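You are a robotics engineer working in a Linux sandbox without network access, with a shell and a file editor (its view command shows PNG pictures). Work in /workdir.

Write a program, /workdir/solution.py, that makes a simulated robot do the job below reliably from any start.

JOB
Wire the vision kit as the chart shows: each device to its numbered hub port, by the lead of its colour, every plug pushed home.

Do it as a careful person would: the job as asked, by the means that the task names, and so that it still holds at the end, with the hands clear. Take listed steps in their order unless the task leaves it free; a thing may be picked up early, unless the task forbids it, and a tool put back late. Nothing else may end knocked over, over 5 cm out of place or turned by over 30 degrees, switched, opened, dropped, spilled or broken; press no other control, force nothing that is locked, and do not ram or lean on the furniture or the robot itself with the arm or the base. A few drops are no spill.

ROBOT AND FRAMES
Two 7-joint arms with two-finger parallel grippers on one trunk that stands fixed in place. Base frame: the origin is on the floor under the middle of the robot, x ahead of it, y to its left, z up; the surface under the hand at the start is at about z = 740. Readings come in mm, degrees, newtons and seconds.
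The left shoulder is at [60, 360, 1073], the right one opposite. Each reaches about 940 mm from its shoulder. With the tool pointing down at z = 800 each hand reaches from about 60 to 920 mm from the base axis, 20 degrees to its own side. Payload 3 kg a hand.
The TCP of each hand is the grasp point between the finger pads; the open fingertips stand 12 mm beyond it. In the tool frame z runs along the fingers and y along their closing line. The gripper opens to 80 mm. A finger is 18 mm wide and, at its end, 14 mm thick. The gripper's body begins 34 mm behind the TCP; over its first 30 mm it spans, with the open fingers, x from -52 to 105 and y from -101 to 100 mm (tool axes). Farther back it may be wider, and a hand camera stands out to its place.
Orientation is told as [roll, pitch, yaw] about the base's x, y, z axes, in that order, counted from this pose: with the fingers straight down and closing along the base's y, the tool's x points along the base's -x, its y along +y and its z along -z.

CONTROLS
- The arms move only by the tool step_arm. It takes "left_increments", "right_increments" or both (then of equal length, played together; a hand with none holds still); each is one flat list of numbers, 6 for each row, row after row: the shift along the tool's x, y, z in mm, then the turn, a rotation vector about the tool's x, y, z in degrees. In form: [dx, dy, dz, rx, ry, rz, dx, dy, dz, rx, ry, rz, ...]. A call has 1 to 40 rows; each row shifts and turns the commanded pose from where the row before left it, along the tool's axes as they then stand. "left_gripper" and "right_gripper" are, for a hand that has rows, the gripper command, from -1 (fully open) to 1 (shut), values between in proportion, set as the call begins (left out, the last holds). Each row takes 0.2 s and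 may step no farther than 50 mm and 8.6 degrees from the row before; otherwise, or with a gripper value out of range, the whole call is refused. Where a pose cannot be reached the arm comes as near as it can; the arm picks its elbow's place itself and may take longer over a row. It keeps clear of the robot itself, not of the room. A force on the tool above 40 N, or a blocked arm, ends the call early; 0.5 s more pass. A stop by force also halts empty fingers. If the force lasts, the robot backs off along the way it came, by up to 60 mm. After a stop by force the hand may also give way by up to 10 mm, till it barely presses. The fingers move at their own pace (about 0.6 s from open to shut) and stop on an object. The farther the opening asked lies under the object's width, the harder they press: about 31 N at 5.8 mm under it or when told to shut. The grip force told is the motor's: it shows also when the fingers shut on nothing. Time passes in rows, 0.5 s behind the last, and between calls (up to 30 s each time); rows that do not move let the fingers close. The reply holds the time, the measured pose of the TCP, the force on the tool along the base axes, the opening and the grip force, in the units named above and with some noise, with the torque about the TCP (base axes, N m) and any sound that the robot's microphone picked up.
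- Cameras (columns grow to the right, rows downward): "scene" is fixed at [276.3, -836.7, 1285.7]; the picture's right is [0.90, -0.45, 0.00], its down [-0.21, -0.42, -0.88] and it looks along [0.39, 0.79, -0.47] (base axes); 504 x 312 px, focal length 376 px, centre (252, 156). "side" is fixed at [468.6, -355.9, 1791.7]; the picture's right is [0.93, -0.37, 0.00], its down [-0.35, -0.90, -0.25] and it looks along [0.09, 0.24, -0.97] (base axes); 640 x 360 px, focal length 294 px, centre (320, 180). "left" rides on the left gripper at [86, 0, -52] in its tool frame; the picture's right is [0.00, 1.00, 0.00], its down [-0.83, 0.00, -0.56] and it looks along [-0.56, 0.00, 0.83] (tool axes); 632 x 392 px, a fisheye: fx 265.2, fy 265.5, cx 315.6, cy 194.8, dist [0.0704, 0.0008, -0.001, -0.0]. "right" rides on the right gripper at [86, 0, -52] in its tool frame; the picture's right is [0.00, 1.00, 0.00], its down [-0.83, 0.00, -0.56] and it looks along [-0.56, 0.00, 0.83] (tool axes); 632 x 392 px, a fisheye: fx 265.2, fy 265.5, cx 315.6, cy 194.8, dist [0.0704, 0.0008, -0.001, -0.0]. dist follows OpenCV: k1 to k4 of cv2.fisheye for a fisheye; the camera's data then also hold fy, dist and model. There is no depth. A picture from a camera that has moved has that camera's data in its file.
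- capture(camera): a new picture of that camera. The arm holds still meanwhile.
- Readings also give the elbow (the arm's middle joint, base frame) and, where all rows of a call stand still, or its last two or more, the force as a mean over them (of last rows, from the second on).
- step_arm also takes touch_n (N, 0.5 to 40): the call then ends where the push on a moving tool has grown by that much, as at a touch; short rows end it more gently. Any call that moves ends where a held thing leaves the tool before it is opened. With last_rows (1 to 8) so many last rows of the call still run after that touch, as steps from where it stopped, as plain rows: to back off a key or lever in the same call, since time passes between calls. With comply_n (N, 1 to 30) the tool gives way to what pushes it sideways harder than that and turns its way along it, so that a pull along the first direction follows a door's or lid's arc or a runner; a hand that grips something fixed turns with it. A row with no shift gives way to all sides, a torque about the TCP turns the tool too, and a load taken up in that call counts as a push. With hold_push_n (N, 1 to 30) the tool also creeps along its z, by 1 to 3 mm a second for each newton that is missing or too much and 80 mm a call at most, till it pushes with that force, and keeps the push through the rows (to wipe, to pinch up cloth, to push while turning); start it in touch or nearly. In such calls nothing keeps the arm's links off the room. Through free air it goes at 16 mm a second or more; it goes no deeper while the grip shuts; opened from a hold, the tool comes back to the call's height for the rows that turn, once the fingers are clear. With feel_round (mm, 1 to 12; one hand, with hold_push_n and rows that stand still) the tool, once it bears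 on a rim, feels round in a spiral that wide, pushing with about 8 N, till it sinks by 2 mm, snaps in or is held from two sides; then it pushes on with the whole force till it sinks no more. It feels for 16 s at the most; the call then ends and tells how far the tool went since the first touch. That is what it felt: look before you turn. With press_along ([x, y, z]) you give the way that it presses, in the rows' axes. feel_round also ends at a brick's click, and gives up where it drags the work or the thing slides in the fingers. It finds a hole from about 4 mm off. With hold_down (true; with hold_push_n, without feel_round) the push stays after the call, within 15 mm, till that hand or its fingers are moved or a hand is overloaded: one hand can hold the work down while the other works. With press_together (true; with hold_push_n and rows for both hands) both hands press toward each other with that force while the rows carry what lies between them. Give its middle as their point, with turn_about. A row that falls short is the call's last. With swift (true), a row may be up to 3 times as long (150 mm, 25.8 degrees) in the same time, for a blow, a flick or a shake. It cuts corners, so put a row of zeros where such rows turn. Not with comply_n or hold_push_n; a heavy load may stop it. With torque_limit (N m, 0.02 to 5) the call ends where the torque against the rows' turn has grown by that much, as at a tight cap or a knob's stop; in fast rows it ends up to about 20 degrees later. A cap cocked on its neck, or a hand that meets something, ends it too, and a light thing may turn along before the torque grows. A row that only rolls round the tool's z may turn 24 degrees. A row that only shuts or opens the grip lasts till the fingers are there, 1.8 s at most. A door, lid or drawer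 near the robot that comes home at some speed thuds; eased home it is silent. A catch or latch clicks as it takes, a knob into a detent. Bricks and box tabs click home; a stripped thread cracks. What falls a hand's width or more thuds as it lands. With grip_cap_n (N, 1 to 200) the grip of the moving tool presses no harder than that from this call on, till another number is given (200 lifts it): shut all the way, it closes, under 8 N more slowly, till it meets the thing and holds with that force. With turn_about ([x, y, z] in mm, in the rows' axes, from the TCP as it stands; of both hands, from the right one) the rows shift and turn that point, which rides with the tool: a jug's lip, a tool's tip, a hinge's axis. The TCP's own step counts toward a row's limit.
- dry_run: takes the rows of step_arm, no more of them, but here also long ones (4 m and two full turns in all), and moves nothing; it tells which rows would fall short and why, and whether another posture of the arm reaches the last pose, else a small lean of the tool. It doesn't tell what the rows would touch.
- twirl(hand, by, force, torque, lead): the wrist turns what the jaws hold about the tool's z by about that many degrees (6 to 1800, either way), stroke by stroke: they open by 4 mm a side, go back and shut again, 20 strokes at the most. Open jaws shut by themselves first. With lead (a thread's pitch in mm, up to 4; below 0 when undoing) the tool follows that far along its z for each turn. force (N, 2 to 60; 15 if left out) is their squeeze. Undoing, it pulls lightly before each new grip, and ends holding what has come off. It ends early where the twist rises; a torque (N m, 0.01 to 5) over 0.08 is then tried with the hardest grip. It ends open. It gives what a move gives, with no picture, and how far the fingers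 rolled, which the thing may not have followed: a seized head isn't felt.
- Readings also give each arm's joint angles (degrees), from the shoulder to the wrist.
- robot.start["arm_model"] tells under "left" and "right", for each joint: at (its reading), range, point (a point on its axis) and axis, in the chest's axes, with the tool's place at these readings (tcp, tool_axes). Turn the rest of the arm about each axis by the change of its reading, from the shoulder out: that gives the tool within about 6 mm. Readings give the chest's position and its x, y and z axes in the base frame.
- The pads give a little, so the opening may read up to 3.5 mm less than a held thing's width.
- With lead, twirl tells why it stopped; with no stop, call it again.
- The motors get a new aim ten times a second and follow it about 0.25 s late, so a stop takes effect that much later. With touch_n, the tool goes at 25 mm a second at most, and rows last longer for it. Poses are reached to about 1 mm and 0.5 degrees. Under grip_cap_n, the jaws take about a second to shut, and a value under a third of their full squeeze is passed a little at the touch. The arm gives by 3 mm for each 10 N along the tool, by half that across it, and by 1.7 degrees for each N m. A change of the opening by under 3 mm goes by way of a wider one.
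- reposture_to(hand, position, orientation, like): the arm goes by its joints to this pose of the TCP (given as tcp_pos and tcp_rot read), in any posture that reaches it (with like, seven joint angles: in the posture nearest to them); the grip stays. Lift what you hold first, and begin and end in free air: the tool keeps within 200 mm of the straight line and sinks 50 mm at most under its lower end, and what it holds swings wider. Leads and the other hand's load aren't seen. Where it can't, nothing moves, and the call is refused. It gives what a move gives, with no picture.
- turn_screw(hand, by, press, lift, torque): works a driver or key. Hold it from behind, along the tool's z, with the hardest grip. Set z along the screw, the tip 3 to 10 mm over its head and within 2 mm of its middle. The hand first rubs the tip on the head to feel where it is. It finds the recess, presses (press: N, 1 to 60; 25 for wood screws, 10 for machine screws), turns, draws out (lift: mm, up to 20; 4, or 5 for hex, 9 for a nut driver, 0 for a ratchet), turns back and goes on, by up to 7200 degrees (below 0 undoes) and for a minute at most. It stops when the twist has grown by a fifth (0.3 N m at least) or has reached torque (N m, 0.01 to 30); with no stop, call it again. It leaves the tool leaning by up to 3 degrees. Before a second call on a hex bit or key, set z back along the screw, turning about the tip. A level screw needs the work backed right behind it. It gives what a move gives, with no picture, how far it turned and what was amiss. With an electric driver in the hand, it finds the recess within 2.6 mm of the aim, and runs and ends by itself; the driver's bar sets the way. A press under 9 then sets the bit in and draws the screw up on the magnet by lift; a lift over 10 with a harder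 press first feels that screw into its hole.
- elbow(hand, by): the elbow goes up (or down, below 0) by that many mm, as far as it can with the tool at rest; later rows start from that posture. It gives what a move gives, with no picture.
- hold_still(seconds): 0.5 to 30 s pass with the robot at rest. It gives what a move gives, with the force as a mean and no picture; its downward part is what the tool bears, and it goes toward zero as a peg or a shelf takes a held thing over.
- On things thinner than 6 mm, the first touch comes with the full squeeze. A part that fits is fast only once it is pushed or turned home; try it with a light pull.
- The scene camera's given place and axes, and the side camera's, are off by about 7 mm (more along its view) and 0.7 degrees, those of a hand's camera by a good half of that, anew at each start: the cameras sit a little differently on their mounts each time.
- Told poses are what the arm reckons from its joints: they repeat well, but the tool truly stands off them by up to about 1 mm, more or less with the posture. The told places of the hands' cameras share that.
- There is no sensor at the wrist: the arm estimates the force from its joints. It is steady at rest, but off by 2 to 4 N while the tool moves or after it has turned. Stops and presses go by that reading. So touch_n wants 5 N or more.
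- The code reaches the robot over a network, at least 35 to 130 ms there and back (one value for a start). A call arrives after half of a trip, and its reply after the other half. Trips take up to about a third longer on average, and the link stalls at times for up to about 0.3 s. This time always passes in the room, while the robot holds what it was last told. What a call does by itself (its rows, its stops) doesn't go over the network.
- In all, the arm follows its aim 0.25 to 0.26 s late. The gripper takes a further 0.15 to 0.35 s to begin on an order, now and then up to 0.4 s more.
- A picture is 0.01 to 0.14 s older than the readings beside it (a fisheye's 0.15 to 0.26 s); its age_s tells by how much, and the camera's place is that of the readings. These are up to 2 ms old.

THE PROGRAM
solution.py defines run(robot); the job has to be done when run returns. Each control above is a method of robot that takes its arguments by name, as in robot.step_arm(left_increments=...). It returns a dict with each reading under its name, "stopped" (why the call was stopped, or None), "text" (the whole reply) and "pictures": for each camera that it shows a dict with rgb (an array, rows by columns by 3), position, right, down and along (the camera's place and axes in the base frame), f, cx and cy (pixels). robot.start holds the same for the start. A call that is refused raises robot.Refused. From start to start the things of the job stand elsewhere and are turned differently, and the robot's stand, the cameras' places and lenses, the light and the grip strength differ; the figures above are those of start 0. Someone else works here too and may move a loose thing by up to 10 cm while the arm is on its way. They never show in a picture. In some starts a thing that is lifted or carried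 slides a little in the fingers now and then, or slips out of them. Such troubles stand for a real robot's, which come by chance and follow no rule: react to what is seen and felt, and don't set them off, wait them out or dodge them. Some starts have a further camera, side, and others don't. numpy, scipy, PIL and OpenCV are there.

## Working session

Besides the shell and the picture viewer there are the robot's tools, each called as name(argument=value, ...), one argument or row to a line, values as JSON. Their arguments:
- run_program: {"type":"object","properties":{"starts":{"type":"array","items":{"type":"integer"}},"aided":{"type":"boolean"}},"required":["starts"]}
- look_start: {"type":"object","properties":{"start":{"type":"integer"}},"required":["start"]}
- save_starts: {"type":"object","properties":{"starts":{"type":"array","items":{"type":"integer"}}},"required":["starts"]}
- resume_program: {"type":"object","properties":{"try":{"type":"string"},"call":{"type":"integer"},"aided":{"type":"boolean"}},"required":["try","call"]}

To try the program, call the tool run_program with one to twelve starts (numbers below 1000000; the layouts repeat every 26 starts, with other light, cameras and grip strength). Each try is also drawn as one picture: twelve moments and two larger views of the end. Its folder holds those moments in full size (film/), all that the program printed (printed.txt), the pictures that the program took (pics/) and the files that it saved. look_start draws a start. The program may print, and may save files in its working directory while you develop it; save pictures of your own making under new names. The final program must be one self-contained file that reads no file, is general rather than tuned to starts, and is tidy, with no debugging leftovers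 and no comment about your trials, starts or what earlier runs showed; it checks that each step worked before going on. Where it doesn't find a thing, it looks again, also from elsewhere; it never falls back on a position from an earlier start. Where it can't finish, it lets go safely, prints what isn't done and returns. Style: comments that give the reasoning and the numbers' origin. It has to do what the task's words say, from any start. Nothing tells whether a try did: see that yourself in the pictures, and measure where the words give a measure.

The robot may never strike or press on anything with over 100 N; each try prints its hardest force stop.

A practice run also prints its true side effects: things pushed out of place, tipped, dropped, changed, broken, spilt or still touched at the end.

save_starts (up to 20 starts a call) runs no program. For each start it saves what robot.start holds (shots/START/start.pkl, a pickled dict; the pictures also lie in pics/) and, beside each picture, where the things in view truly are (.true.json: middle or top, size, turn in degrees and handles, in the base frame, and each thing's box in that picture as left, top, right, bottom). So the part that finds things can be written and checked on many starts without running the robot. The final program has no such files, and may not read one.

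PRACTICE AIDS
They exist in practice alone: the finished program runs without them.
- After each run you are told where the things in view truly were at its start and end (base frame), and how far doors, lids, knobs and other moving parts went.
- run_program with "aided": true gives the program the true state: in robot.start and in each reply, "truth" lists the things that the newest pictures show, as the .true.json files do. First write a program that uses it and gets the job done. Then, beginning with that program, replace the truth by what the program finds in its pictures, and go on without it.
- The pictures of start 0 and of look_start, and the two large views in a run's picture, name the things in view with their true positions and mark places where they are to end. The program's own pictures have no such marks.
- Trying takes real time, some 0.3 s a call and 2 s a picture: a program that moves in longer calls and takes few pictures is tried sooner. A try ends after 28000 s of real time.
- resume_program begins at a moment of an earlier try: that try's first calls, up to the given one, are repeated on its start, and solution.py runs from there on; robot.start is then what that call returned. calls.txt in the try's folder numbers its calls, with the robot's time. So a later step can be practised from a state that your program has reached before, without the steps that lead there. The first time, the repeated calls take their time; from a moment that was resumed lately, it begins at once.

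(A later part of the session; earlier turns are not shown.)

```bash
cd /workdir; cat dev/src/70_plan.py
```

```text
# --------------------------------------------------------------------------------------------
# Choosing an action
# --------------------------------------------------------------------------------------------

CARRY_Z = 80.0      # a held plug clears the seated ones and their cords
LANE_X = -70.0      # the hand, facing the kit, can run along the row here
STAND_OFF = 17.0    # from the seat to where a plug is lowered: its pin, and 7.5 mm of doubt
RELEASE_OPENING = 20.0
SPAN = 300.0        # the farthest that a plug is taken from its seated twin
ROW_END = 380.0

# pose and opening of the hand; held: the plug's pose in the tool frame, None for a cord.
Grasp = namedtuple("Grasp", "cost hand pose opening held")
# route: the hand's poses after the grasp; socket: where they lead, None for the table.
Plan = namedtuple("Plan", "cost plug grasp route socket")


def table_height(tilt):
    """The TCP's height when the fingertips' lower edge touches the table."""
    return 0.7 + FINGERTIP * np.cos(np.radians(tilt)) + 9 * abs(np.sin(np.radians(tilt)))


def jaw_boxes(opening):
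    """The fingers and the room that they sweep as they shut."""
    boxes = finger_boxes(opening)[1::2]
    boxes[:, 0, 1] = -boxes[:, 1, 1]
    return boxes


def along(poses, shift=12, angle=8):
    """Closely spaced poses on the way through these."""
    return [step for first, last in itertools.pairwise(poses)
            for step in first.steps_to(last, shift, angle)]


def leftness(plug, twin):
    """Greater for the plug that must go to the left socket if the lead is not to curl.

    Followed from the left plug, the cord bends counterclockwise. If too little of it is seen,
    the plugs' own places decide.
    """
    cord = np.vstack([plug.pose.at, plug.cord[:55:3]])
    bend = wrap(np.diff(heading(np.diff(cord, axis=0)))).sum() + heading(plug.pose.axes[:, 0])
    left = plug.pose.axes[:, 1] + twin.pose.axes[:, 1] + Y / 2
    return bend + 40 * np.sign((plug.pose.at - twin.pose.at) @ left)


class Clutter:
    """The bits of lead that lie round one plug, without that plug and a stretch of its cord."""

    def __init__(self, leads, colour, own):
        stretch = cKDTree(own[:, :2])
        keep = [(lead, (stretch.query(lead.points[:, :2])[0] > 8) | (lead.colour != colour))
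                for lead in leads.values()]
        points = np.concatenate([lead.points[kept] for lead, kept in keep])
        radii = np.concatenate([lead.radii[kept] for lead, kept in keep])
        # A lead gives a dense line of points; lone ones are mismatches.
        dense = cKDTree(points).query(points, 4)[0][:, -1] < 6
        self.points, self.radii = points[dense], np.clip(radii[dense], CORD_RADIUS, PLUG_HALF[1])
        self.tree = cKDTree(self.points[:, :2])

    def room(self, places):
        """The distance from places to the nearest bit, seen from above."""
        return self.tree.query(places[..., :2])[0]

    def pressed(self, pose, boxes, margin, depth=0.0):
        """How many bits the boxes push down by more than `depth` as they sink to the pose."""
        near = self.tree.query_ball_point(pose.at[:2], 1.3 * np.abs(boxes[..., :2]).max() + 15)
        swell = (self.radii[near] + margin)[:, None, None, None] * [[-1], [1]]
        enter, leave = ray_span(pose.inner(self.points[near])[:, None], -pose.axes[2], boxes + swell)
        return np.sum((leave > np.maximum(enter, depth)).any(1))

    def lies_on(self, pose):
        """Whether a cord runs over the plug at that pose, so that it would be lifted too."""
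        x, y, z = pose.inner(self.points).T
        return np.sum((x > BOOT_END) & (x < PLUG_HALF[0] + 4) & (np.abs(y) < 6) & (z > 4)) > 3


class Planner:
    """Finds the cheapest next action for one lead. A cost of 1 is a slight extra risk."""

    def __init__(self, job, leads, colour):
        self.job, self.leads, self.colour = job, leads, colour
        self.fixed = np.array([*KIT_BOXES, *(PLUG_BOX + seat_of(socket) for socket in job.seated)])
        self.anchors = [seat_of(socket) for socket in job.wiring[colour] if socket in job.seated]

    def best(self):
        """Plug in if that can be done well; else bring a plug to where it can."""
        plugs = self.leads[self.colour].plugs
        sockets = sorted(self.job.empty_sockets(self.colour), key=SOCKETS.get)
        if len(sockets) == 2 and leftness(*plugs) > leftness(*plugs[::-1]):
            plugs = plugs[::-1]
        plans, awkward = [], []
        for plug, twin, socket, side in zip(plugs, plugs[::-1], sockets, (-1, 1)):
            def crossing(places, twin=twin, side=side):
                """The cost of taking the plug across its loose twin's leg, which twists the lead."""
                bend = twin.cord[:30][-1]
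                beside = side * np.cross(unit(twin.pose.at - bend), places - bend)[..., 2]
                return np.clip((15 - beside) / 5, 0, 10) * (len(sockets) == 2)

            plan = self.plug_in(plug, socket)
            if plan:
                plans.append(plan._replace(cost=plan.cost + crossing(seat_of(socket))))
            if not plan or plan.cost > 4:
                awkward.append((plug, socket, crossing))
        for shift, base_cost in ((self.lay_aside, 4), (self.tow, 5)):
            for task in awkward:
                if all(plan.cost > base_cost for plan in plans) and (plan := shift(*task)):
                    plans.append(plan._replace(cost=plan.cost + base_cost))
        log("    plans", [(round(float(p.cost), 1), p.socket or ("tow", "lay")[p.grasp.held is not None], int(p.plug.pose.at[1])) for p in plans])  #DEV
        return min(plans, key=lambda plan: plan.cost, default=None)

    def clutter(self, plug, cord_points=12):
        axis = plug.pose.outer(lattice(range(-20, 21, 5), [0], [0]))
        return Clutter(self.leads, self.colour, np.vstack([axis, plug.cord[:cord_points]]))

    def fits(self, hand, poses, opening, margin=4.0):
        """Whether the arm reaches all poses, with the hand clear of the kit and seated plugs."""
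        boxes = np.concatenate([HAND_BOXES, finger_boxes(opening)])
        return all(hand.reaches(pose) and gap(pose, boxes, self.fixed) >= margin for pose in poses)

    def landing_cost(self, hand, pose, opening, clutter):
        """The cost of lowering the hand to the table at that pose; infinite if it can't be."""
        jaws = jaw_boxes(opening)
        if not self.fits(hand, [pose], opening):
            return np.inf
        caught = clutter.pressed(pose, jaws, 1.0) + clutter.pressed(pose, HAND_BOXES, 0, 20) / 3
        column = (pose.at_height(z) for z in range(35, 140, 20))
        if caught > 2 + self.job.daring or not self.fits(hand, column, opening):
            return np.inf
        return (caught / 3 + min(clutter.pressed(pose, jaws, 5.0) / 15, 1)
                + min(clutter.pressed(pose, HAND_BOXES, 0, 6) / 30, 1.5)
                + 0.7 * (not self.fits(hand, [pose], opening, 8.0)))

    def grasps(self, options, clutter):
        """Those of the (cost, pose, opening, held) options that a hand can take, cheapest first."""
        grasps = []
        for (cost, pose, opening, held), hand in itertools.product(options, self.job.hands):
            cost += self.landing_cost(hand, pose, opening, clutter) + 0.3 * (hand is not self.job.hand)
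            # If a lead still lies where it was taken before, that grasp did no good.
            cost += sum(1.5 + 1.5 * (length(pose.turn_to(tried)) < 8)
                        for tried in self.job.tried if length(pose.at - tried.at) < 10)
            if cost < np.inf:
                grasps.append(Grasp(cost, hand, pose, opening, held))
        return sorted(grasps, key=lambda grasp: grasp.cost)

    def plug_grasps(self, plug, clutter, tilts, facings, ahead):
        """Grasps after which the plug's middle lies so far ahead of the TCP.

        Shutting fingers turn a plug that lies askew, and it slides forward by up to 6 mm.
        """
        options = []
        yaw = heading(plug.pose.axes[:, 0])
        for tilt, facing, skew, play in itertools.product(
                tilts, facings, (0, -12, 12, -24, 24, -36, 36, -48, 48), (13, 7)):
            slide = np.interp(abs(skew), (12, 25, 35), (0, 3, 6))
            at = plug.pose.at - (ahead - slide) * turn(yaw * Z)[:, 0]
            at[2] += table_height(tilt) + 0.7 - PLUG_HALF[2]
            pose = tool_pose(at, yaw + facing + skew, tilt)
            square = plug_pose([*at[:2], plug.pose.at[2]], yaw + skew) @ Pose(ahead * X)
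            cost = (skew / 36) ** 2 + (wrap(yaw + facing + skew) / 110) ** 2 + 0.5 * (play < 10)
            options.append((cost + 0.1 * tilts.index(tilt), pose,
                            2 * PLUG_HALF[1] + play + 0.42 * abs(skew), pose.inverse() @ square))
        return self.grasps(options, clutter)

    def seating(self, hand, held, socket):
        """The hand's pose when the held plug is home, or None if it doesn't fit there.

        At the tall lights the hand is rolled outward till its block passes beside them.
        """
        roll = -32 * np.sign(SOCKETS[socket]) * socket.startswith("LIGHT")
        home = Pose(seat_of(socket), turn(roll * X)) @ held.inverse()
        return home if self.fits(hand, [home], RELEASE_OPENING, 1.5) else None

    def plug_in(self, plug, socket):
        """Take the plug straight to its socket.

        With the fingers swung forward by 25 to 28 degrees the gripper stays behind the kit's
        face, and the camera still clears the table.
        """
        clutter = self.clutter(plug)
        lies_flat = abs(plug.pose.axes[2, 0]) < 0.1
        if not lies_flat or self.behind_row() or (clutter.lies_on(plug.pose) and not self.job.daring):
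            return None
        for grasp in (grasp for tilt, ahead in ((25, 8.5), (28, 10.5))
                      for grasp in self.plug_grasps(plug, clutter, [tilt], [0], ahead)):
            home = self.seating(grasp.hand, grasp.held, socket)
            if home is None:
                continue
            x, y, _ = grasp.pose.at
            facing_kit = grasp.held.axes.T
            ready = home.shifted(-STAND_OFF * X)
            route = [grasp.pose.at_height(CARRY_Z), Pose([min(x, LANE_X), y, CARRY_Z], facing_kit),
                     Pose([LANE_X, SOCKETS[socket], CARRY_Z], facing_kit),
                     ready.at_height(CARRY_Z), ready]
            if self.fits(grasp.hand, along(route[:3]), RELEASE_OPENING):
                return Plan(grasp.cost, plug, grasp, route, socket)
        return None

    def behind_row(self):
        """Whether the lead runs behind the devices, where it would snag if it were lifted."""
        x, y, _ = self.leads[self.colour].points.T
        return len(np.unique(y[(x > 25) & (np.abs(y) > 135) & (np.abs(y) < ROW_END - 40)] // 5)) > 8

    def spot_costs(self, places, yaws, plug, socket, clutter):
        """How bad it would be to have the plug lie at each of these places and headings."""
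        x, y, _ = places.T
        ways = np.column_stack([np.cos(np.radians(yaws)), np.sin(np.radians(yaws)), 0 * x])
        room = np.minimum(clutter.room(places - 8 * ways), clutter.room(places + 15 * ways) + 12)
        # The gripper is 204 mm wide: the more a plug points aside, the farther out it must lie.
        too_near = x + 45 + 0.7 * np.minimum(np.abs(yaws), 90)
        costs = (np.maximum(36 - room, 0) / 6 + np.maximum(too_near, 0) / 15 + (yaws / 70) ** 2
                 + np.maximum(-120 - x, 0) / 30 + length(places - plug.pose.at) / 120)
        if self.behind_row():
            # It comes out round the row's end if the plug is taken well beyond that.
            return costs + np.maximum(ROW_END + 160 - np.abs(y), 0) / 10
        for anchor in self.anchors:
            costs += np.where(length(places - anchor) > SPAN, np.inf, 0)
        hands = [hand for hand in self.job.hands if hand.reaches(tool_pose(seat_of(socket), 0, 25))]
        for k in np.flatnonzero(costs < 12):
            reached = any(hand.reaches(tool_pose(places[k] - 25 * hand.side * Y, yaws[k] / 2, 25))
                          for hand in hands)
            costs[k] += 0 if reached else 4 + abs(y[k] - SOCKETS[socket]) / 60
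        return costs

    def shift(self, plug, clutter, options):
        """The cheapest of the (cost, grasp, shift, turn) options that can be carried out."""
        for cost, grasp, shift, angle in sorted(options, key=lambda option: option[0])[:2500]:
            goal = Pose(grasp.pose.at + shift, turn(angle * Z) @ grasp.pose.axes)
            if cost + self.landing_cost(grasp.hand, goal, RELEASE_OPENING, clutter) == np.inf:
                continue
            # The lower a lead is carried, the less it lifts of what lies across it.
            for z in (25, 50, CARRY_Z):
                route = [grasp.pose.at_height(max(z, grasp.pose.at[2])), goal.at_height(z), goal]
                way = along(route[:2])
                loads = [pose @ grasp.held for pose in way if grasp.held]
                if (self.fits(grasp.hand, way, RELEASE_OPENING)
                        and all(gap(load, PLUG_BOX[None], self.fixed) > 0 for load in loads)
                        and (z == CARRY_Z or all(clutter.pressed(pose, jaw_boxes(13), 2) < 3
                                                 for pose in way))):
                    return Plan(cost, plug, grasp, route, None)
        return None

    def laying_options(self, plug, socket, crossing, clutter, grasps):
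        """For each grasp, the shifts and turns that lay the plug down at a free spot."""
        spots = lattice(range(-190, -50, 20), plug.pose.at[1] + np.arange(-300, 301, 20),
                        [PLUG_HALF[2]], range(-90, 91, 30))
        spots = spots[np.abs(spots[:, 1]) < 580]
        costs = (self.spot_costs(spots[:, :3], spots[:, 3], plug, socket, clutter)
                 + crossing(spots[:, :3]) / 2)
        options = []
        for grasp, k in itertools.product(grasps, np.argsort(costs)[:300]):
            lying = grasp.pose @ grasp.held
            angle = wrap(spots[k, 3] - heading(lying.axes[:, 0]))
            options.append((grasp.cost / 2 + costs[k] + abs(angle) / 150, grasp,
                            spots[k, :3] - lying.at, angle))
        return options

    def lay_aside(self, plug, socket, crossing):
        """Take the plug any way round and lay it down where it is easier to take."""
        clutter = self.clutter(plug)
        if abs(plug.pose.axes[2, 0]) > 0.6 or (clutter.lies_on(plug.pose) and not self.job.daring):
            return None
        grasps = self.plug_grasps(plug, clutter, [12, 25, 0], [0, 180], 4.0)
        grasps = grasps[::len(grasps) // 10 + 1]
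        return self.shift(plug, clutter, self.laying_options(plug, socket, crossing, clutter, grasps))

    def tow(self, plug, socket, crossing):
        """Draw a plug that the fingers can't get at into the open by its cord."""
        plans = []
        for k in range(3, min(len(plug.cord) - 2, 32), 3):
            at, clutter = plug.cord[k], self.clutter(plug, k + 10)
            yaw = heading(plug.cord[k - 2] - plug.cord[k + 2])
            # The fingertips go 0.7 mm below the table, which the arm gives way to with 2 N.
            grasps = self.grasps(
                [(k / 20 + abs(skew) / 50 + tilt / 30 + (wrap(yaw + facing + skew) / 130) ** 2,
                  tool_pose([*at[:2], max(table_height(tilt) - 0.7, at[2])], yaw + facing + skew, tilt),
                  18 + 0.3 * abs(skew), None)
                 for tilt, facing, skew in lattice((0, 12), (0, 180), (0, -25, 25, -45, 45))], clutter)
            if not grasps:
                continue
            leg = (plug.pose.at - at) * [1, 1, 0]
            asides, lengths = lattice(range(-90, 91, 15), (35, 55, 80, 110)).T
            shifts = np.array([turn(aside * Z) @ unit(-leg) for aside in asides]) * lengths[:, None]
            # The stiff leg trails like a rod: it swings in behind the pull along a tractrix.
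            swings = asides - 2 * np.degrees(np.arctan(
                np.tan(np.radians(asides / 2)) * np.exp(-lengths / (length(leg) + 40))))
            places = plug.pose.at - leg + shifts + [turn(swing * Z) @ leg for swing in swings]
            costs = (self.spot_costs(places, wrap(heading(plug.pose.axes[:, 0]) + swings), plug,
                                     socket, clutter)
                     + crossing(places) / 4 + (asides / 90) ** 2
                     + np.maximum(60 - BENCH_DEPTH - (at + shifts)[:, 0], 0) / 8)
            plans.append(self.shift(plug, clutter, [
                (grasp.cost + cost, grasp, shift, swing)
                for grasp in grasps[:4] for cost, shift, swing in zip(costs, shifts, swings)]))
        return min(filter(None, plans), key=lambda plan: plan.cost, default=None)
```

```bash
cd /workdir; cat dev/src/80_job.py; cat dev/replay.py dev/mont.py
```

```text
# --------------------------------------------------------------------------------------------
# Doing the job
# --------------------------------------------------------------------------------------------

MOST_ACTIONS = 60    # twelve are needed at the least
PUSH_N = 20.0        # a plug snaps home with less


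class Job:
    """What is known of the kit and the leads, and the steps that wire them."""

    def __init__(self, robot):
        # Until the kit is found, its frame only says which part of a picture is table.
        x, y, _ = np.mean([robot.start[f"{name}_tcp_pos"] for name in ("left", "right")], axis=0)
        self.hands = [Hand(robot, name, Pose([x + 230, y, TABLE_Z])) for name in ("left", "right")]
        self.first_views = [View(hand, robot.start["pictures"][hand.name]) for hand in self.hands]
        self.hand = None     # the one at work; the other is parked
        self.wiring = {}     # colour: its two sockets
        self.seated = {}     # socket: colour of the plug in it
        self.loose = {}      # colour: where its loose plugs were last seen
        self.tried = []      # the hand's pose at each grasp so far
        self.daring = 0      # bits of other leads that the fingers may brush; grows when stuck

    def use(self, hand):
        if hand is not self.hand:
            for other in self.hands:
                if other is not hand:
                    other.park()
            self.hand = hand
        return hand

    def empty_sockets(self, colour):
        return [socket for socket in self.wiring[colour] if socket not in self.seated]

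    # ---- Getting ready

    def find_kit(self):
        views = self.first_views
        for shift in ((0, 120, 40), (0, -240, 0), (80, 120, 40), None):
            found = locate_kit(views)
            if found:
                kit = self.hands[0].kit @ found
                for hand in self.hands:
                    hand.kit = kit
                return
            if shift:
                views = [hand.look_from(hand.pose().shifted(shift))
                         for hand in self.hands[::np.sign(shift[1])]]
        raise Trouble("the kit was not found")

    def calibrate_hand(self, hand):
        """Look at the sockets on the hand's side from four places, and calibrate on them."""
        self.use(hand)
        for nudge in ((0, 0, 0), (-15, 30, 15), (-30, -25, 30)):
            spots = [tool_pose(np.add((x, hand.side * y, z), nudge), 0, tilt) for x, y, z, tilt in
                     ((-110, 200, 150, 10), (-60, 300, 100, 25), (-60, 180, 100, 25), (-60, 60, 100, 25))]
            views = [hand.look_from(spot) for spot in spots]
            before = hand.kit, hand.mount
            if calibrate(hand, views):
                return views
            hand.kit, hand.mount = before
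        raise Trouble(f"the {hand.name} camera could not be calibrated")

    def read_wiring(self, views):
        """Read the name plates, then the chart, until two readings of it agree."""
        plates, readings = read_plates(views), []
        for z in (130, 80):
            plates = plates or read_plates([
                self.use(hand).look_from(tool_pose((-70, hand.side * y, z), 0, 20))
                for hand in self.hands for y in (340, 255, 170)])
        if not plates:
            raise Trouble("the name plates could not be read")
        for hand in self.hands:
            for x, y, z in ((0, 70, 290), (0, 20, 300), (-40, 130, 310), (30, 50, 320), (-70, 0, 300)):
                self.use(hand).rise()
                chart = read_chart(hand.look_from(tool_pose((x, hand.side * y, z), 0, 45)))
                if chart and chart in readings:
                    self.wiring = {colour: (plates[name], port) for colour, (name, port) in chart.items()}
                    return
                readings.append(chart)
        raise Trouble("the chart could not be read")

    # ---- Looking at the leads

    def scan(self, x, y):
        """All leads, as three views round that spot of the table show them."""
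        base_y = self.hand.kit.outer([x, y, 0])[1]
        hand = self.use(max(self.hands, key=lambda h: h.side * base_y + 70 * (h is self.hand)))
        hand.rise()
        # The camera is 86 mm behind the TCP and sees forward from straight below itself.
        x, y = np.clip(x + 10, -200, -45), np.clip(y, -480, 480)
        views = []
        for back, aside in ((0, 55), (90, 0), (0, -55)):
            pose = tool_pose((x - back, y + hand.side * aside, TRAVEL_Z))
            while not hand.reaches(pose):
                pose = pose.shifted([-5, 5 * hand.side, 0])
            views.append(hand.look_from(pose, opening=FULL_OPENING))
        hand.unwind()
        leads = {colour: Lead(views, colour) for colour in self.wiring}
        for socket, colour in list(self.seated.items()):
            if abs(SOCKETS[socket] - y) < 150 and not leads[colour].fills(socket):
                log("LOST", socket)  #DEV
                del self.seated[socket]
        return leads

    def note_plugs(self, lead, y):
        """Bring up to date where the lead's plugs lie within the range of a scan."""
        elsewhere = [at for at in self.loose.get(lead.colour, []) if abs(at[1] - y) > 170]
        here = [plug.pose.at for plug in lead.plugs]
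        elsewhere = [at for at in elsewhere if all(length(at - seen) > 25 for seen in here)]
        self.loose[lead.colour] = (here + elsewhere)[:len(self.empty_sockets(lead.colour))]

    def survey(self):
        """Look over the whole row, from the working hand's end."""
        for y in self.hand.side * np.array([310, 105, -105, -310]):
            for colour, lead in self.scan(-70, y).items():
                if self.empty_sockets(colour):
                    self.note_plugs(lead, y)

    def find(self, colour):
        """A scan that shows all loose plugs of that lead from near by, or None."""
        needed = len(self.empty_sockets(colour))
        known = self.loose.get(colour) or [seat_of(socket) for socket in self.empty_sockets(colour)]
        spot = np.mean(known, axis=0)[:2]
        search = sorted(lattice((-60, -200), range(-450, 451, 180)), key=lambda at: length(at - spot))
        visited = []
        while True:
            leads = self.scan(*spot)
            visited.append(spot)
            self.note_plugs(leads[colour], spot[1])
            places = [plug.pose.at[:2] for plug in leads[colour].plugs[:needed]]
            middle = np.mean(places or [spot], axis=0)
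            new = all(abs(middle[1] - y) > 70 or middle[0] < min(x, -55) - 70 for x, y in visited)
            if len(places) == needed and not new:
                return leads
            if not new and not search:
                return None
            spot = middle if new else search.pop(0)

    def order(self):
        """The unfinished leads, so that few loose plugs come to lie under a wired cord."""
        def burden(first, later):
            # A wired cord runs out from both plugs and meets itself in a V on the table.
            ends = [seat_of(socket) + BOOT_END * X for socket in self.wiring[first]]
            depth = np.sqrt(CORD_LENGTH ** 2 - length(ends[0] - ends[1]) ** 2) / 2
            legs = np.linspace(ends, np.mean(ends, axis=0) - 0.9 * depth * X, 20).reshape(-1, 3)
            rooms = [length(legs[:, :2] - at[:2]).min() for at in self.loose.get(later, [])]
            half_wired = len(self.empty_sockets(later)) == 1
            return sum(np.clip(1.5 - room / 50, 0, 1) for room in rooms) + 9 * half_wired

        colours = [colour for colour in self.wiring if self.empty_sockets(colour)]
        burdens = {pair: burden(*pair) for pair in itertools.permutations(colours, 2)}
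        return min(itertools.permutations(colours),
                   key=lambda order: sum(burdens[pair] for pair in itertools.combinations(order, 2)))

    # ---- Handling them

    def take(self, plan, lead):
        """Lower the hand and shut it. True if it holds the plug or cord."""
        _, hand, pose, opening, held = plan.grasp
        self.use(hand)
        self.tried.append(pose)
        view = hand.look_from(pose.at_height(TRAVEL_Z), pose.at_height(pose.at[2] + 75), opening=opening)
        target = plan.plug.pose.outer(PLUG_CORE) if held else plan.plug.cord[length(plan.plug.cord - pose.at) < 30]
        depths = view.depth_in(lead.colour, target)
        log("    hover", np.nanmean(depths), np.mean(depths < -2.5), np.isnan(depths).mean())  #DEV
        if np.mean(depths < -2.5) > 0.3:
            return False    # it has been moved since the scan
        if not (hand.move(pose.shifted(22 * Z), speed=70, rest=0) and hand.move(pose, speed=25, touch_n=9)):
            log("    blocked at", hand.pose().at - pose.at, hand.reading("force"))  #DEV
            if length(hand.pose().at - pose.at) > 2.5:
                return False
        log("    down", hand.pose().at - pose.at, hand.reading("force"))  #DEV
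        hand.grip(0)
        log("    grip", hand.opening(), hand.reading("finger_force"), hand.pose().at - pose.at, hand.reading("force"))  #DEV
        return hand.holds(held)

    def let_go(self, back=0.0):
        """Open a little and leave upward, so that the fingers hook nothing."""
        hand = self.hand
        hand.grip(max(RELEASE_OPENING, hand.opening() + 4))
        hand.move(hand.pose().shifted([-back, 0, 60]), speed=80, rest=0)
        hand.rise()

    def push_home(self, plan):
        """Feel for the hole with the pin and push. True if the plug snapped in."""
        hand, ready = plan.grasp.hand, plan.route[-1]
        for reach, rise in ((4, 0), (7, 0)):
            hand.play([STILL_ROW] * 3, hold_push_n=PUSH_N, feel_round=reach,
                      press_along=ready.axes[0].tolist())
            hand.aim = hand.told_pose()
            sunk = (hand.pose().at - ready.at)[0] - STAND_OFF
            log("    push", hand.pose().at - ready.at - STAND_OFF * X, hand.opening(), hand.reading("force"), [v for k, v in hand.reply.items() if "first touch" in k])  #DEV
            if hand.heard("snap"):
                return True
            hand.move(ready.shifted(rise * Z), speed=40)
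            if not hand.holds(plan.grasp.held):
                break
        return False

    def lay_down(self, plan, planner):
        """Lay a plug that didn't go in on the table, to take it afresh."""
        hand = plan.grasp.hand
        hand.move(*plan.route[-2:-4:-1], speed=80)
        grasp = plan.grasp._replace(pose=hand.pose())
        plug = plan.plug._replace(pose=grasp.pose @ grasp.held)
        others = {colour: lead for colour, lead in planner.leads.items() if colour != planner.colour}
        clutter = Clutter(others, planner.colour, plug.cord)
        way = planner.shift(plug, clutter, planner.laying_options(plug, plan.socket, lambda _: 0, clutter, [grasp]))
        self.set_down(way.route[1:] if way else [grasp.pose.shifted(-50 * X).at_height(z) for z in (CARRY_Z, 25)])

    def set_down(self, route):
        if self.hand.move(*route[:-1], speed=90):
            self.hand.move(route[-1].shifted(1.5 * Z), speed=25, touch_n=8)
        self.let_go()

    def act(self, colour):
        """Do one thing toward wiring that lead. False if nothing can be done for it now."""
        leads = self.find(colour)
        planner = leads and Planner(self, leads, colour)
        plan = planner and planner.best()
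        if leads: dev_scene(self, leads, colour, plan)  #DEV
        if not plan:
            return False
        hand = plan.grasp.hand
        if not self.take(plan, leads[colour]):
            log("FAILED take")  #DEV
            self.let_go()
        elif plan.socket is None:
            self.set_down(plan.route)
            self.loose[colour] = [at + (plan.route[-1].at - plan.grasp.pose.at) * (at is plan.plug.pose.at) for at in self.loose[colour]]
        else:
            hand.look_from(plan.route[0], speed=90)  #DEV
            carried = hand.move(*plan.route[:-2], speed=100)
            hand.look_from(); log("    carried", hand.opening(), hand.reading("force"))  #DEV
            carried = carried and hand.holds(True) and hand.move(*plan.route[-2:], speed=60, rest=2)
            hand.look()  #DEV
            if carried and hand.holds(True) and self.push_home(plan):
                self.seated[plan.socket] = colour
                self.loose[colour] = [at for at in self.loose[colour] if at is not plan.plug.pose.at]
                self.let_go(back=20)
            elif hand.opening() > 3:
                log("FAILED push")  #DEV
                self.lay_down(plan, planner)
            else:
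                log("FAILED dropped")  #DEV
                self.let_go(back=20)
        return True

    def wire(self):
        self.find_kit()
        self.read_wiring([view for hand in self.hands[::-1] for view in self.calibrate_hand(hand)])
        self.survey()
        for _ in range(MOST_ACTIONS):
            if not self.order():
                self.survey()
                if not self.order():
                    return
            log("order", self.order())  #DEV
            if any(self.act(colour) for colour in self.order()):
                self.daring = 0
            elif self.daring > 40:
                raise Trouble("the remaining plugs were not found or cannot be reached")
            else:
                self.daring += 15
        raise Trouble("too many attempts failed")

    def finish(self):
        """Let go of what is held, clear the hands, and tell what isn't done."""
        for hand in self.hands:
            hand.park()
        missing = [f"{colour} plug in {socket}"
                   for colour in self.wiring for socket in self.empty_sockets(colour)]
        if missing or not self.wiring:
            print("Not done:", ", ".join(missing) or "no lead is wired")
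        else:
            print("All twelve plugs are home as the chart shows.")


def run(robot):
    job = Job(robot)
    try:
        job.wire()
    except (Trouble, robot.Refused) as trouble:
        print("Stopped:", trouble)
    job.finish()
import pickle,glob,cv2,numpy as np,sys
class Refused(Exception): pass
class End(BaseException): pass
def load_rec(run):
    run=run if run.startswith('/') else '/workdir/runs/'+run
    start,rec=pickle.load(open(run+'/rec.pkl','rb'))
    files={c:sorted(glob.glob(f'{run}/pics/*_{c}.png'),key=lambda f:int(f.split('/')[-1].split('_')[0])) for c in('left','right','scene','side')}
    need={c:sum(isinstance(q,dict) and c in q['pictures'] for _,_,q in rec) for c in files}
    files={c:f[len(f)-need[c]:] for c,f in files.items()}
    for n,kw,q in rec:
        if isinstance(q,dict):
            for c,p in q['pictures'].items(): p['file']=files[c].pop(0)
    return start,rec
def with_rgb(q):
    return {**q,'pictures':{c:{**p,'rgb':cv2.imread(p['file'])[...,::-1].copy()} for c,p in q['pictures'].items()}}
class Replay:
    replay=True; Refused=Refused
    def __init__(s,run,stop=None): s.start,s.rec=load_rec(run); s.k=0; s.stop=stop or len(s.rec)
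    def __getattr__(s,n):
        def f(**kw):
            if s.k>=s.stop: raise End()
            m,kw0,q=s.rec[s.k]; s.k+=1
            if m!=n: print('DIVERGED at',s.k,m,n); raise End()
            if isinstance(q,str): raise Refused(q)
            return with_rgb(q)
        return f
def all_views(run,S,kit=None):
    """Every hand picture of a run as a View, keyed by call number."""
    r=Replay(run); kit=kit or S.Pose([790,0,740])
    hands={n:S.Hand(r,n,kit) for n in('left','right')}; views={}
    for k,(n,kw,q) in enumerate(r.rec):
        if isinstance(q,str): continue
        if n=='capture' and kw['camera'] in hands:
            c=kw['camera']; views[k+1]=S.View(hands[c],with_rgb(q)['pictures'][c]); views[k+1].truth=q.get('truth')
        elif n!='capture' and 'left_tcp_pos' in q:
            for h in hands.values(): h.reply=q
    return r,hands,views
import pickle,sys,cv2,numpy as np
def load(s): return pickle.load(open(f'/workdir/shots/{s}/start.pkl','rb'))
def grid(ims,cols):
    h=max(i.shape[0] for i in ims); w=max(i.shape[1] for i in ims)
    rows=(len(ims)+cols-1)//cols
    out=np.zeros((h*rows,w*cols,3),np.uint8)
    for k,i in enumerate(ims):
        out[k//cols*h:k//cols*h+i.shape[0],k%cols*w:k%cols*w+i.shape[1]]=i
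    return out
def save(n,im): cv2.imwrite('/workdir/view/'+n,im[...,::-1] if im.ndim==3 else im)
if __name__=='__main__':
    d=load(0)
    for c in d['pictures']:
        save(f's0_{c}.png',cv2.resize(d['pictures'][c]['rgb'],None,fx=2.5,fy=2.5,interpolation=cv2.INTER_CUBIC))
    for k in range(3):
        ims=[]
        for s in range(k*9,k*9+9):
            im=load(s)['pictures']['scene']['rgb'].copy(); cv2.putText(im,str(s),(5,20),0,0.7,(255,255,0),2); ims.append(im)
        save(f'scenes{k}.png',grid(ims,3))
```

```bash
cd /workdir; for s in 0 1 2 3; do echo == $s; grep -E 'ACT|FAILED|LOST|NOPLAN|!|blocked|REFUSED' runs/011_start$s/printed.txt | cut -c1-190; done
```

```text
== 0
[55 82s] ACT 55 yellow LIGHT A left c2.3 [-80.  148.4  16.1] yaw -10 tilt 25 open 30.08 -> [-38.5 345.1  53.1] 0 z 80.0
[78 120s] ACT 78 yellow HUB 1 left c0.5 [-62.3 112.3  16.8] yaw -26 tilt 25 open 36.08 -> [-38.5  85.   54.6] 0 z 80.0
[101 155s] ACT 101 white INFEED right c0.1 [-83.9   6.6  16.6] yaw 32 tilt 25 open 26.0 -> [-38.5 170.   54.6] 0 z 80.0
[123 189s] ACT 123 white HUB 4 right c1.7 [-50.3 -20.5  16.3] yaw -3 tilt 25 open 41.12 -> [-38.5 -17.   54.6] 0 z 80.0
[146 222s] ACT 146 purple HUB 5 right c1.5 [ -61.5 -284.7   16.7] yaw -8 tilt 25 open 36.08 -> [-38.5 -51.   54.6] 0 z 80.0
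[168 256s] ACT 168 purple ENCODER right c0.1 [-109.3 -320.    15.9] yaw -41 tilt 25 open 26.0 -> [ -38.5 -255.    54.6] 0 z 80.0
[190 288s] ACT 190 blue tow right c6.8 [ -46.1 -132.8   13.6] yaw 17 tilt 12 open 25.5 -> [-101.1 -130.5   13.6] -5 z 25.0
[206 311s] ACT 206 blue HUB 6 right c0.0 [ -66.8 -128.6   16.4] yaw 19 tilt 25 open 26.0 -> [-38.5 -85.   54.6] 0 z 80.0
[228 342s] ACT 228 blue tow right c5.6 [ -77.1 -163.8   12. ] yaw 5 tilt 0 open 18.0 -> [-111.9 -167.9   12. ] 5 z 25.0
[244 364s] ACT 244 blue LIGHT B right c0.1 [ -58.7 -167.4   16.5] yaw -5 tilt 25 open 31.04 -> [ -38.5 -345.1   53.1] 0 z 80.0
[267 400s] ACT 267 green tow left c6.8 [-90.4 204.3  12. ] yaw 7 tilt 0 open 18.0 -> [-125.4  202.9   12. ] 7 z 25.0
[283 423s] ACT 283 green tow left c6.1 [-124.4  202.8   12. ] yaw 7 tilt 0 open 18.0 -> [-173.7  227.2   12. ] -4 z 50.0
[299 450s] ACT 299 green OUTFEED right c0.3 [-110.1  217.    17.1] yaw -5 tilt 25 open 26.0 -> [ -38.5 -170.    54.6] 0 z 80.0
[331 511s] ACT 331 green HUB 2 right c2.1 [-119.    53.1   15.6] yaw 40 tilt 25 open 30.08 -> [-38.5  51.   54.6] 0 z 80.0
[354 547s] ACT 354 red HUB 3 left c0.0 [-169.1  329.4   16.4] yaw 14 tilt 25 open 26.0 -> [-38.5  17.   54.6] 0 z 80.0
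[382 589s] ACT 382 red CAMERA left c2.1 [-164.2  282.9   16.2] yaw 74 tilt 28 open 25.04 -> [-40.5 255.   54.7] 0 z 80.0
== 1
[56 77s] ACT 56 yellow LIGHT A left c1.2 [-100.   122.    15.6] yaw 64 tilt 25 open 31.04 -> [-38.5 345.1  53.1] 0 z 80.0
[79 113s] ACT 79 yellow HUB 1 left c0.0 [-69.  123.4  16.3] yaw -3 tilt 25 open 26.0 -> [-38.5  85.   54.6] 0 z 80.0
[101 147s] ACT 101 white INFEED left c0.2 [-92.2   6.7  16.8] yaw 44 tilt 25 open 26.0 -> [-38.5 170.   54.6] 0 z 80.0
[123 178s] ACT 123 white HUB 4 left c1.0 [-52.7 -11.7  16.8] yaw -1 tilt 25 open 41.12 -> [-38.5 -17.   54.6] 0 z 80.0
[146 211s] ACT 146 purple ENCODER right c0.1 [ -75.3 -320.8   16.3] yaw 27 tilt 25 open 26.0 -> [ -38.5 -255.    54.6] 0 z 80.0
[168 240s] ACT 168 purple tow right c8.3 [-138.3 -222.8   12. ] yaw -55 tilt 0 open 31.5 -> [-184.5 -322.7   12. ] -13 z 50.0
[173 250s]    ! step_arm None stopped in row 1 (right hand): the force on the tool passed its limit at 40 N (the readings are from after the stop); the commande
[186 267s] ACT 186 purple HUB 5 right c2.8 [ -65.5 -307.5   16.4] yaw -2 tilt 25 open 35.12 -> [-38.5 -51.   54.6] 0 z 80.0
[208 298s] ACT 208 blue tow right c5.7 [-114.9 -182.2   12. ] yaw 28 tilt 0 open 18.0 -> [-145.2 -199.8   12. ] 28 z 25.0
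[224 321s] ACT 224 blue HUB 6 right c1.6 [-117.3 -183.7   16.5] yaw 28 tilt 25 open 26.0 -> [-38.5 -85.   54.6] 0 z 80.0
[246 350s] ACT 246 blue tow right c6.4 [-104.1 -179.3   12. ] yaw -23 tilt 0 open 18.0 -> [-178.  -209.8   12. ] 2 z 25.0
[262 373s] ACT 262 blue LIGHT B right c0.2 [-141.9 -234.9   16.6] yaw -52 tilt 25 open 26.0 -> [ -38.5 -345.1   53.1] 0 z 80.0
[285 409s] ACT 285 green HUB 2 left c10.3 [-179.8  180.7   15.9] yaw 49 tilt 25 open 26.0 -> [-38.5  51.   54.6] 0 z 80.0
[307 443s] ACT 307 green tow left c11.9 [-200.3   10.3   18.7] yaw 48 tilt 0 open 25.5 -> [-157.9  -91.2   18.7] 65 z 25.0
[329 472s] ACT 329 green OUTFEED right c1.9 [-195.8  115.9   16.4] yaw 119 tilt 25 open 26.0 -> [ -38.5 -170.    54.6] 0 z 80.0
[353 515s] ACT 353 red tow left c8.5 [-179.4  278.7   12. ] yaw 20 tilt 0 open 18.0 -> [-213.7  285.6   12. ] 13 z 25.0
[369 536s] ACT 369 red tow left c7.0 [-168.9  293.1   12. ] yaw 11 tilt 0 open 18.0 -> [-203.3  286.8   12. ] 11 z 25.0
[374 545s]    ! step_arm None stopped in row 1 (left hand): the force on the tool passed its limit at 40 N (the readings are from after the stop); the commanded
[386 558s] ACT 386 red HUB 3 left c0.6 [-159.5  289.4   15.6] yaw -17 tilt 25 open 36.08 -> [-38.5  17.   54.6] 0 z 80.0
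[408 590s] ACT 408 red lay left c7.9 [-127.6  320.8   16. ] yaw -63 tilt 25 open 46.16 -> [-108.2  235.4   16.1] -90 z 50.0
[424 617s] ACT 424 red lay left c5.6 [-108.3  231.3   16.1] yaw -107 tilt 0 open 31.04 -> [-111.2  211.5   13.4] -150 z 25.0
[441 645s] ACT 441 red CAMERA left c0.2 [-113.5  208.7   17.1] yaw 52 tilt 28 open 26.0 -> [-40.5 255.   54.7] 0 z 80.0
== 2
[56 82s] ACT 56 yellow HUB 1 left c2.2 [-53.4  66.6  16.2] yaw 19 tilt 25 open 41.12 -> [-38.5  85.   54.6] 0 z 80.0
[78 112s] ACT 78 yellow tow left c10.0 [-205.9   66.2   12. ] yaw 57 tilt 0 open 18.0 -> [-220.9   34.6   12. ] 63 z 25.0
[94 137s] ACT 94 yellow tow left c7.8 [-159.2   49.5   12. ] yaw 59 tilt 0 open 18.0 -> [-163.    14.7   12. ] 68 z 25.0
[110 164s] ACT 110 yellow lay right c6.7 [-147.8   74.5   16.2] yaw 97 tilt 25 open 36.08 -> [-129.5   51.7   16.1] 30 z 25.0
[128 199s] ACT 128 yellow tow left c7.1 [-134.8   59.    12. ] yaw 67 tilt 0 open 18.0 -> [-147.9   26.6   12. ] 67 z 25.0
[144 226s] ACT 144 yellow lay left c6.6 [-136.6   85.4   14.9] yaw -68 tilt 12 open 41.12 -> [-128.5   59.8   15. ] -150 z 50.0
[160 257s] ACT 160 yellow tow left c7.4 [-141.1   39.6   12. ] yaw 71 tilt 0 open 18.0 -> [-145.3    4.8   12. ] 75 z 25.0
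[165 270s]    ! step_arm None stopped in row 1 (left hand): the force on the tool passed its limit at 40 N (the readings are from after the stop); the commanded
[176 284s] ACT 176 yellow tow left c7.4 [-147.9   26.2   12. ] yaw 73 tilt 0 open 18.0 -> [-152.6   -8.5   12. ] 76 z 25.0
[192 311s] ACT 192 yellow lay left c7.5 [-134.3   93.4   16.2] yaw -66 tilt 25 open 41.12 -> [-128.4   67.8   16.1] -150 z 50.0
[208 342s] ACT 208 yellow lay left c7.7 [-118.1  104.7   16.4] yaw -66 tilt 25 open 46.16 -> [-128.4  219.2   16.1] -150 z 50.0
[224 374s] ACT 224 yellow LIGHT A left c0.2 [-132.4  215.3   16.4] yaw 52 tilt 25 open 26.0 -> [-38.5 345.1  53.1] 0 z 80.0
[247 411s] ACT 247 white INFEED left c0.2 [-108.8  -15.6   17.4] yaw 50 tilt 25 open 26.0 -> [-38.5 170.   54.6] 0 z 80.0
[269 444s] ACT 269 white HUB 4 left c1.0 [-65.8 -29.6  16.4] yaw -8 tilt 25 open 41.12 -> [-38.5 -17.   54.6] 0 z 80.0
[293 480s] ACT 293 purple ENCODER right c0.1 [ -80.1 -296.4   15.9] yaw 28 tilt 25 open 26.0 -> [ -38.5 -255.    54.6] 0 z 80.0
[315 510s] ACT 315 purple tow right c8.6 [-181.6 -315.6   12. ] yaw 58 tilt 0 open 18.0 -> [-225.5 -416.5   12. ] 73 z 25.0
[337 542s] ACT 337 purple HUB 5 right c1.3 [-207.1 -361.7   16. ] yaw 122 tilt 25 open 31.04 -> [-38.5 -51.   54.6] 0 z 80.0
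[360 583s] ACT 360 blue HUB 6 right c1.2 [ -51.  -138.1   16.4] yaw 13 tilt 25 open 30.08 -> [-38.5 -85.   54.6] 0 z 80.0
[382 613s] ACT 382 blue tow right c5.6 [ -77.3 -173.6   12. ] yaw 3 tilt 0 open 18.0 -> [-111.7 -167.    12. ] -2 z 25.0
[398 635s] ACT 398 blue LIGHT B right c0.0 [ -64.2 -170.8   16.2] yaw -5 tilt 25 open 26.0 -> [ -38.5 -345.1   53.1] 0 z 80.0
[421 669s] ACT 421 green HUB 2 left c12.9 [-47.4 217.8  16. ] yaw -2 tilt 25 open 35.12 -> [-38.5  51.   54.6] 0 z 80.0
[443 701s] ACT 443 green tow left c13.7 [-168.6  131.5   12. ] yaw -58 tilt 0 open 18.0 -> [-219.7   34.1   12. ] -40 z 50.0
[465 733s] ACT 465 green tow left c9.5 [-195.7  106.2   12. ] yaw -28 tilt 0 open 25.5 -> [-168.9  181.6   12. ] -47 z 25.0
[470 744s]    ! step_arm None stopped in row 1 (left hand): the force on the tool passed its limit at 40 N (the readings are from after the stop); the commanded
[481 758s] ACT 481 green tow left c9.7 [-174.2  156.2   12. ] yaw -10 tilt 0 open 31.5 -> [-183.7  189.8   12. ] -13 z 25.0
[497 781s] ACT 497 green tow left c9.1 [-185.4  141.7   12. ] yaw -21 tilt 0 open 18.0 -> [-232.4   77.    12. ] 3 z 25.0
[513 806s] ACT 513 green OUTFEED right c2.1 [-129.3   47.    15.3] yaw -56 tilt 25 open 20.0 -> [ -38.5 -170.    54.6] 0 z 80.0
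[537 848s] ACT 537 red HUB 3 left c0.4 [-164.   304.9   16.4] yaw 71 tilt 25 open 26.0 -> [-38.5  17.   54.6] 0 z 80.0
[559 884s] ACT 559 red CAMERA left c0.6 [-177.3  277.8   16.5] yaw 77 tilt 28 open 31.04 -> [-40.5 255.   54.7] 0 z 80.0
[596 936s] REFUSED reposture_to it found no way there; nothing moved
== 3
[56 79s] ACT 56 yellow LIGHT A left c0.1 [-90.7 124.3  16.9] yaw 33 tilt 25 open 26.0 -> [-38.5 345.1  53.1] 0 z 80.0
[79 114s] ACT 79 yellow HUB 1 left c0.8 [-60.9 104.9  16.9] yaw -24 tilt 25 open 36.08 -> [-38.5  85.   54.6] 0 z 80.0
[101 142s] ACT 101 white HUB 4 left c0.1 [-91.4 -61.4  17. ] yaw 32 tilt 25 open 26.0 -> [-38.5 -17.   54.6] 0 z 80.0
[123 173s] ACT 123 white tow left c6.3 [-133.6   13.8   12. ] yaw 4 tilt 0 open 18.0 -> [-184.2   35.3   12. ] -1 z 25.0
[139 194s] ACT 139 white INFEED left c0.0 [-75.7  33.4  17.3] yaw 7 tilt 25 open 26.0 -> [-38.5 170.   54.6] 0 z 80.0
[162 228s] ACT 162 blue LIGHT B right c1.5 [ -70.6 -171.6   15.8] yaw 29 tilt 25 open 36.08 -> [ -38.5 -345.1   53.1] 0 z 80.0
[184 260s] ACT 184 blue HUB 6 right c0.2 [-106.  -142.5   15.6] yaw 55 tilt 25 open 26.0 -> [-38.5 -85.   54.6] 0 z 80.0
[207 294s] ACT 207 green HUB 2 left c10.8 [-48.3 238.1  16.6] yaw 2 tilt 25 open 31.04 -> [-38.5  51.   54.6] 0 z 80.0
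[229 326s] NOPLAN green
[235 335s] ACT 235 red lay left c7.0 [ 23.4 404.4  15.4] yaw -88 tilt 25 open 31.04 -> [-89.8 544.4  16.1] -120 z 25.0
[251 361s] NOPLAN green
[287 399s] ACT 287 red lay left c5.3 [-88.1 554.   14.8] yaw -57 tilt 12 open 26.0 -> [-87.8 554.   15. ] -120 z 25.0
[297 418s]    ! step_arm thud 
[303 426s] NOPLAN green
[327 451s] ACT 327 red lay left c5.5 [-60.8 579.   15.4] yaw 119 tilt 12 open 26.0 -> [-68.1 559.   15. ] 30 z 25.0
[343 478s] NOPLAN green
[434 577s] ACT 434 purple tow right c7.6 [-124.2 -346.2   12. ] yaw 44 tilt 0 open 18.0 -> [-188.4 -435.6   12. ] 44 z 25.0
[451 603s] NOPLAN green
[536 696s] ACT 536 purple ENCODER right c2.0 [ -75.4 -356.2   15.5] yaw 68 tilt 25 open 25.04 -> [ -38.5 -255.    54.6] 0 z 80.0
[559 731s] NOPLAN green
[567 744s] ACT 567 purple tow right c10.8 [-179.8 -223.3   12. ] yaw -4 tilt 0 open 18.0 -> [-194.9 -114.3   12. ] -23 z 25.0
[571 752s]    ! step_arm None stopped in row 6 (right hand): the force on the tool passed its limit at 40 N (the readings are from after the stop); the commande
[571 752s]     blocked at [-0.4 -0.5  0.3] [0.3 0.5 0.2]
[583 766s] ACT 583 purple HUB 5 right c0.0 [ -88.5 -201.1   16.8] yaw -3 tilt 25 open 26.0 -> [-38.5 -51.   54.6] 0 z 80.0
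[606 800s] NOPLAN green
[692 897s] ACT 692 green tow left c20.5 [-166.7  126.3   12. ] yaw -48 tilt 0 open 18.0 -> [-232.4   38.1   12. ] -35 z 50.0
[697 907s]    ! step_arm None stopped in row 1 (left hand): the force on the tool passed its limit at 40 N (the readings are from after the stop); the commanded
[715 931s] ACT 715 green lay left c6.2 [-165.7  -25.5   13.6] yaw -84 tilt 0 open 31.04 -> [ -90.4 -145.3   13.4] 0 z 80.0
[732 968s] ACT 732 green tow right c8.6 [-144.   -51.6   20.2] yaw -59 tilt 0 open 18.0 -> [-223.8   24.1   20.2] -51 z 50.0
[748 995s] ACT 748 green OUTFEED right c0.2 [-172.9  -51.6   15.6] yaw -43 tilt 25 open 26.0 -> [ -38.5 -170.    54.6] 0 z 80.0
```

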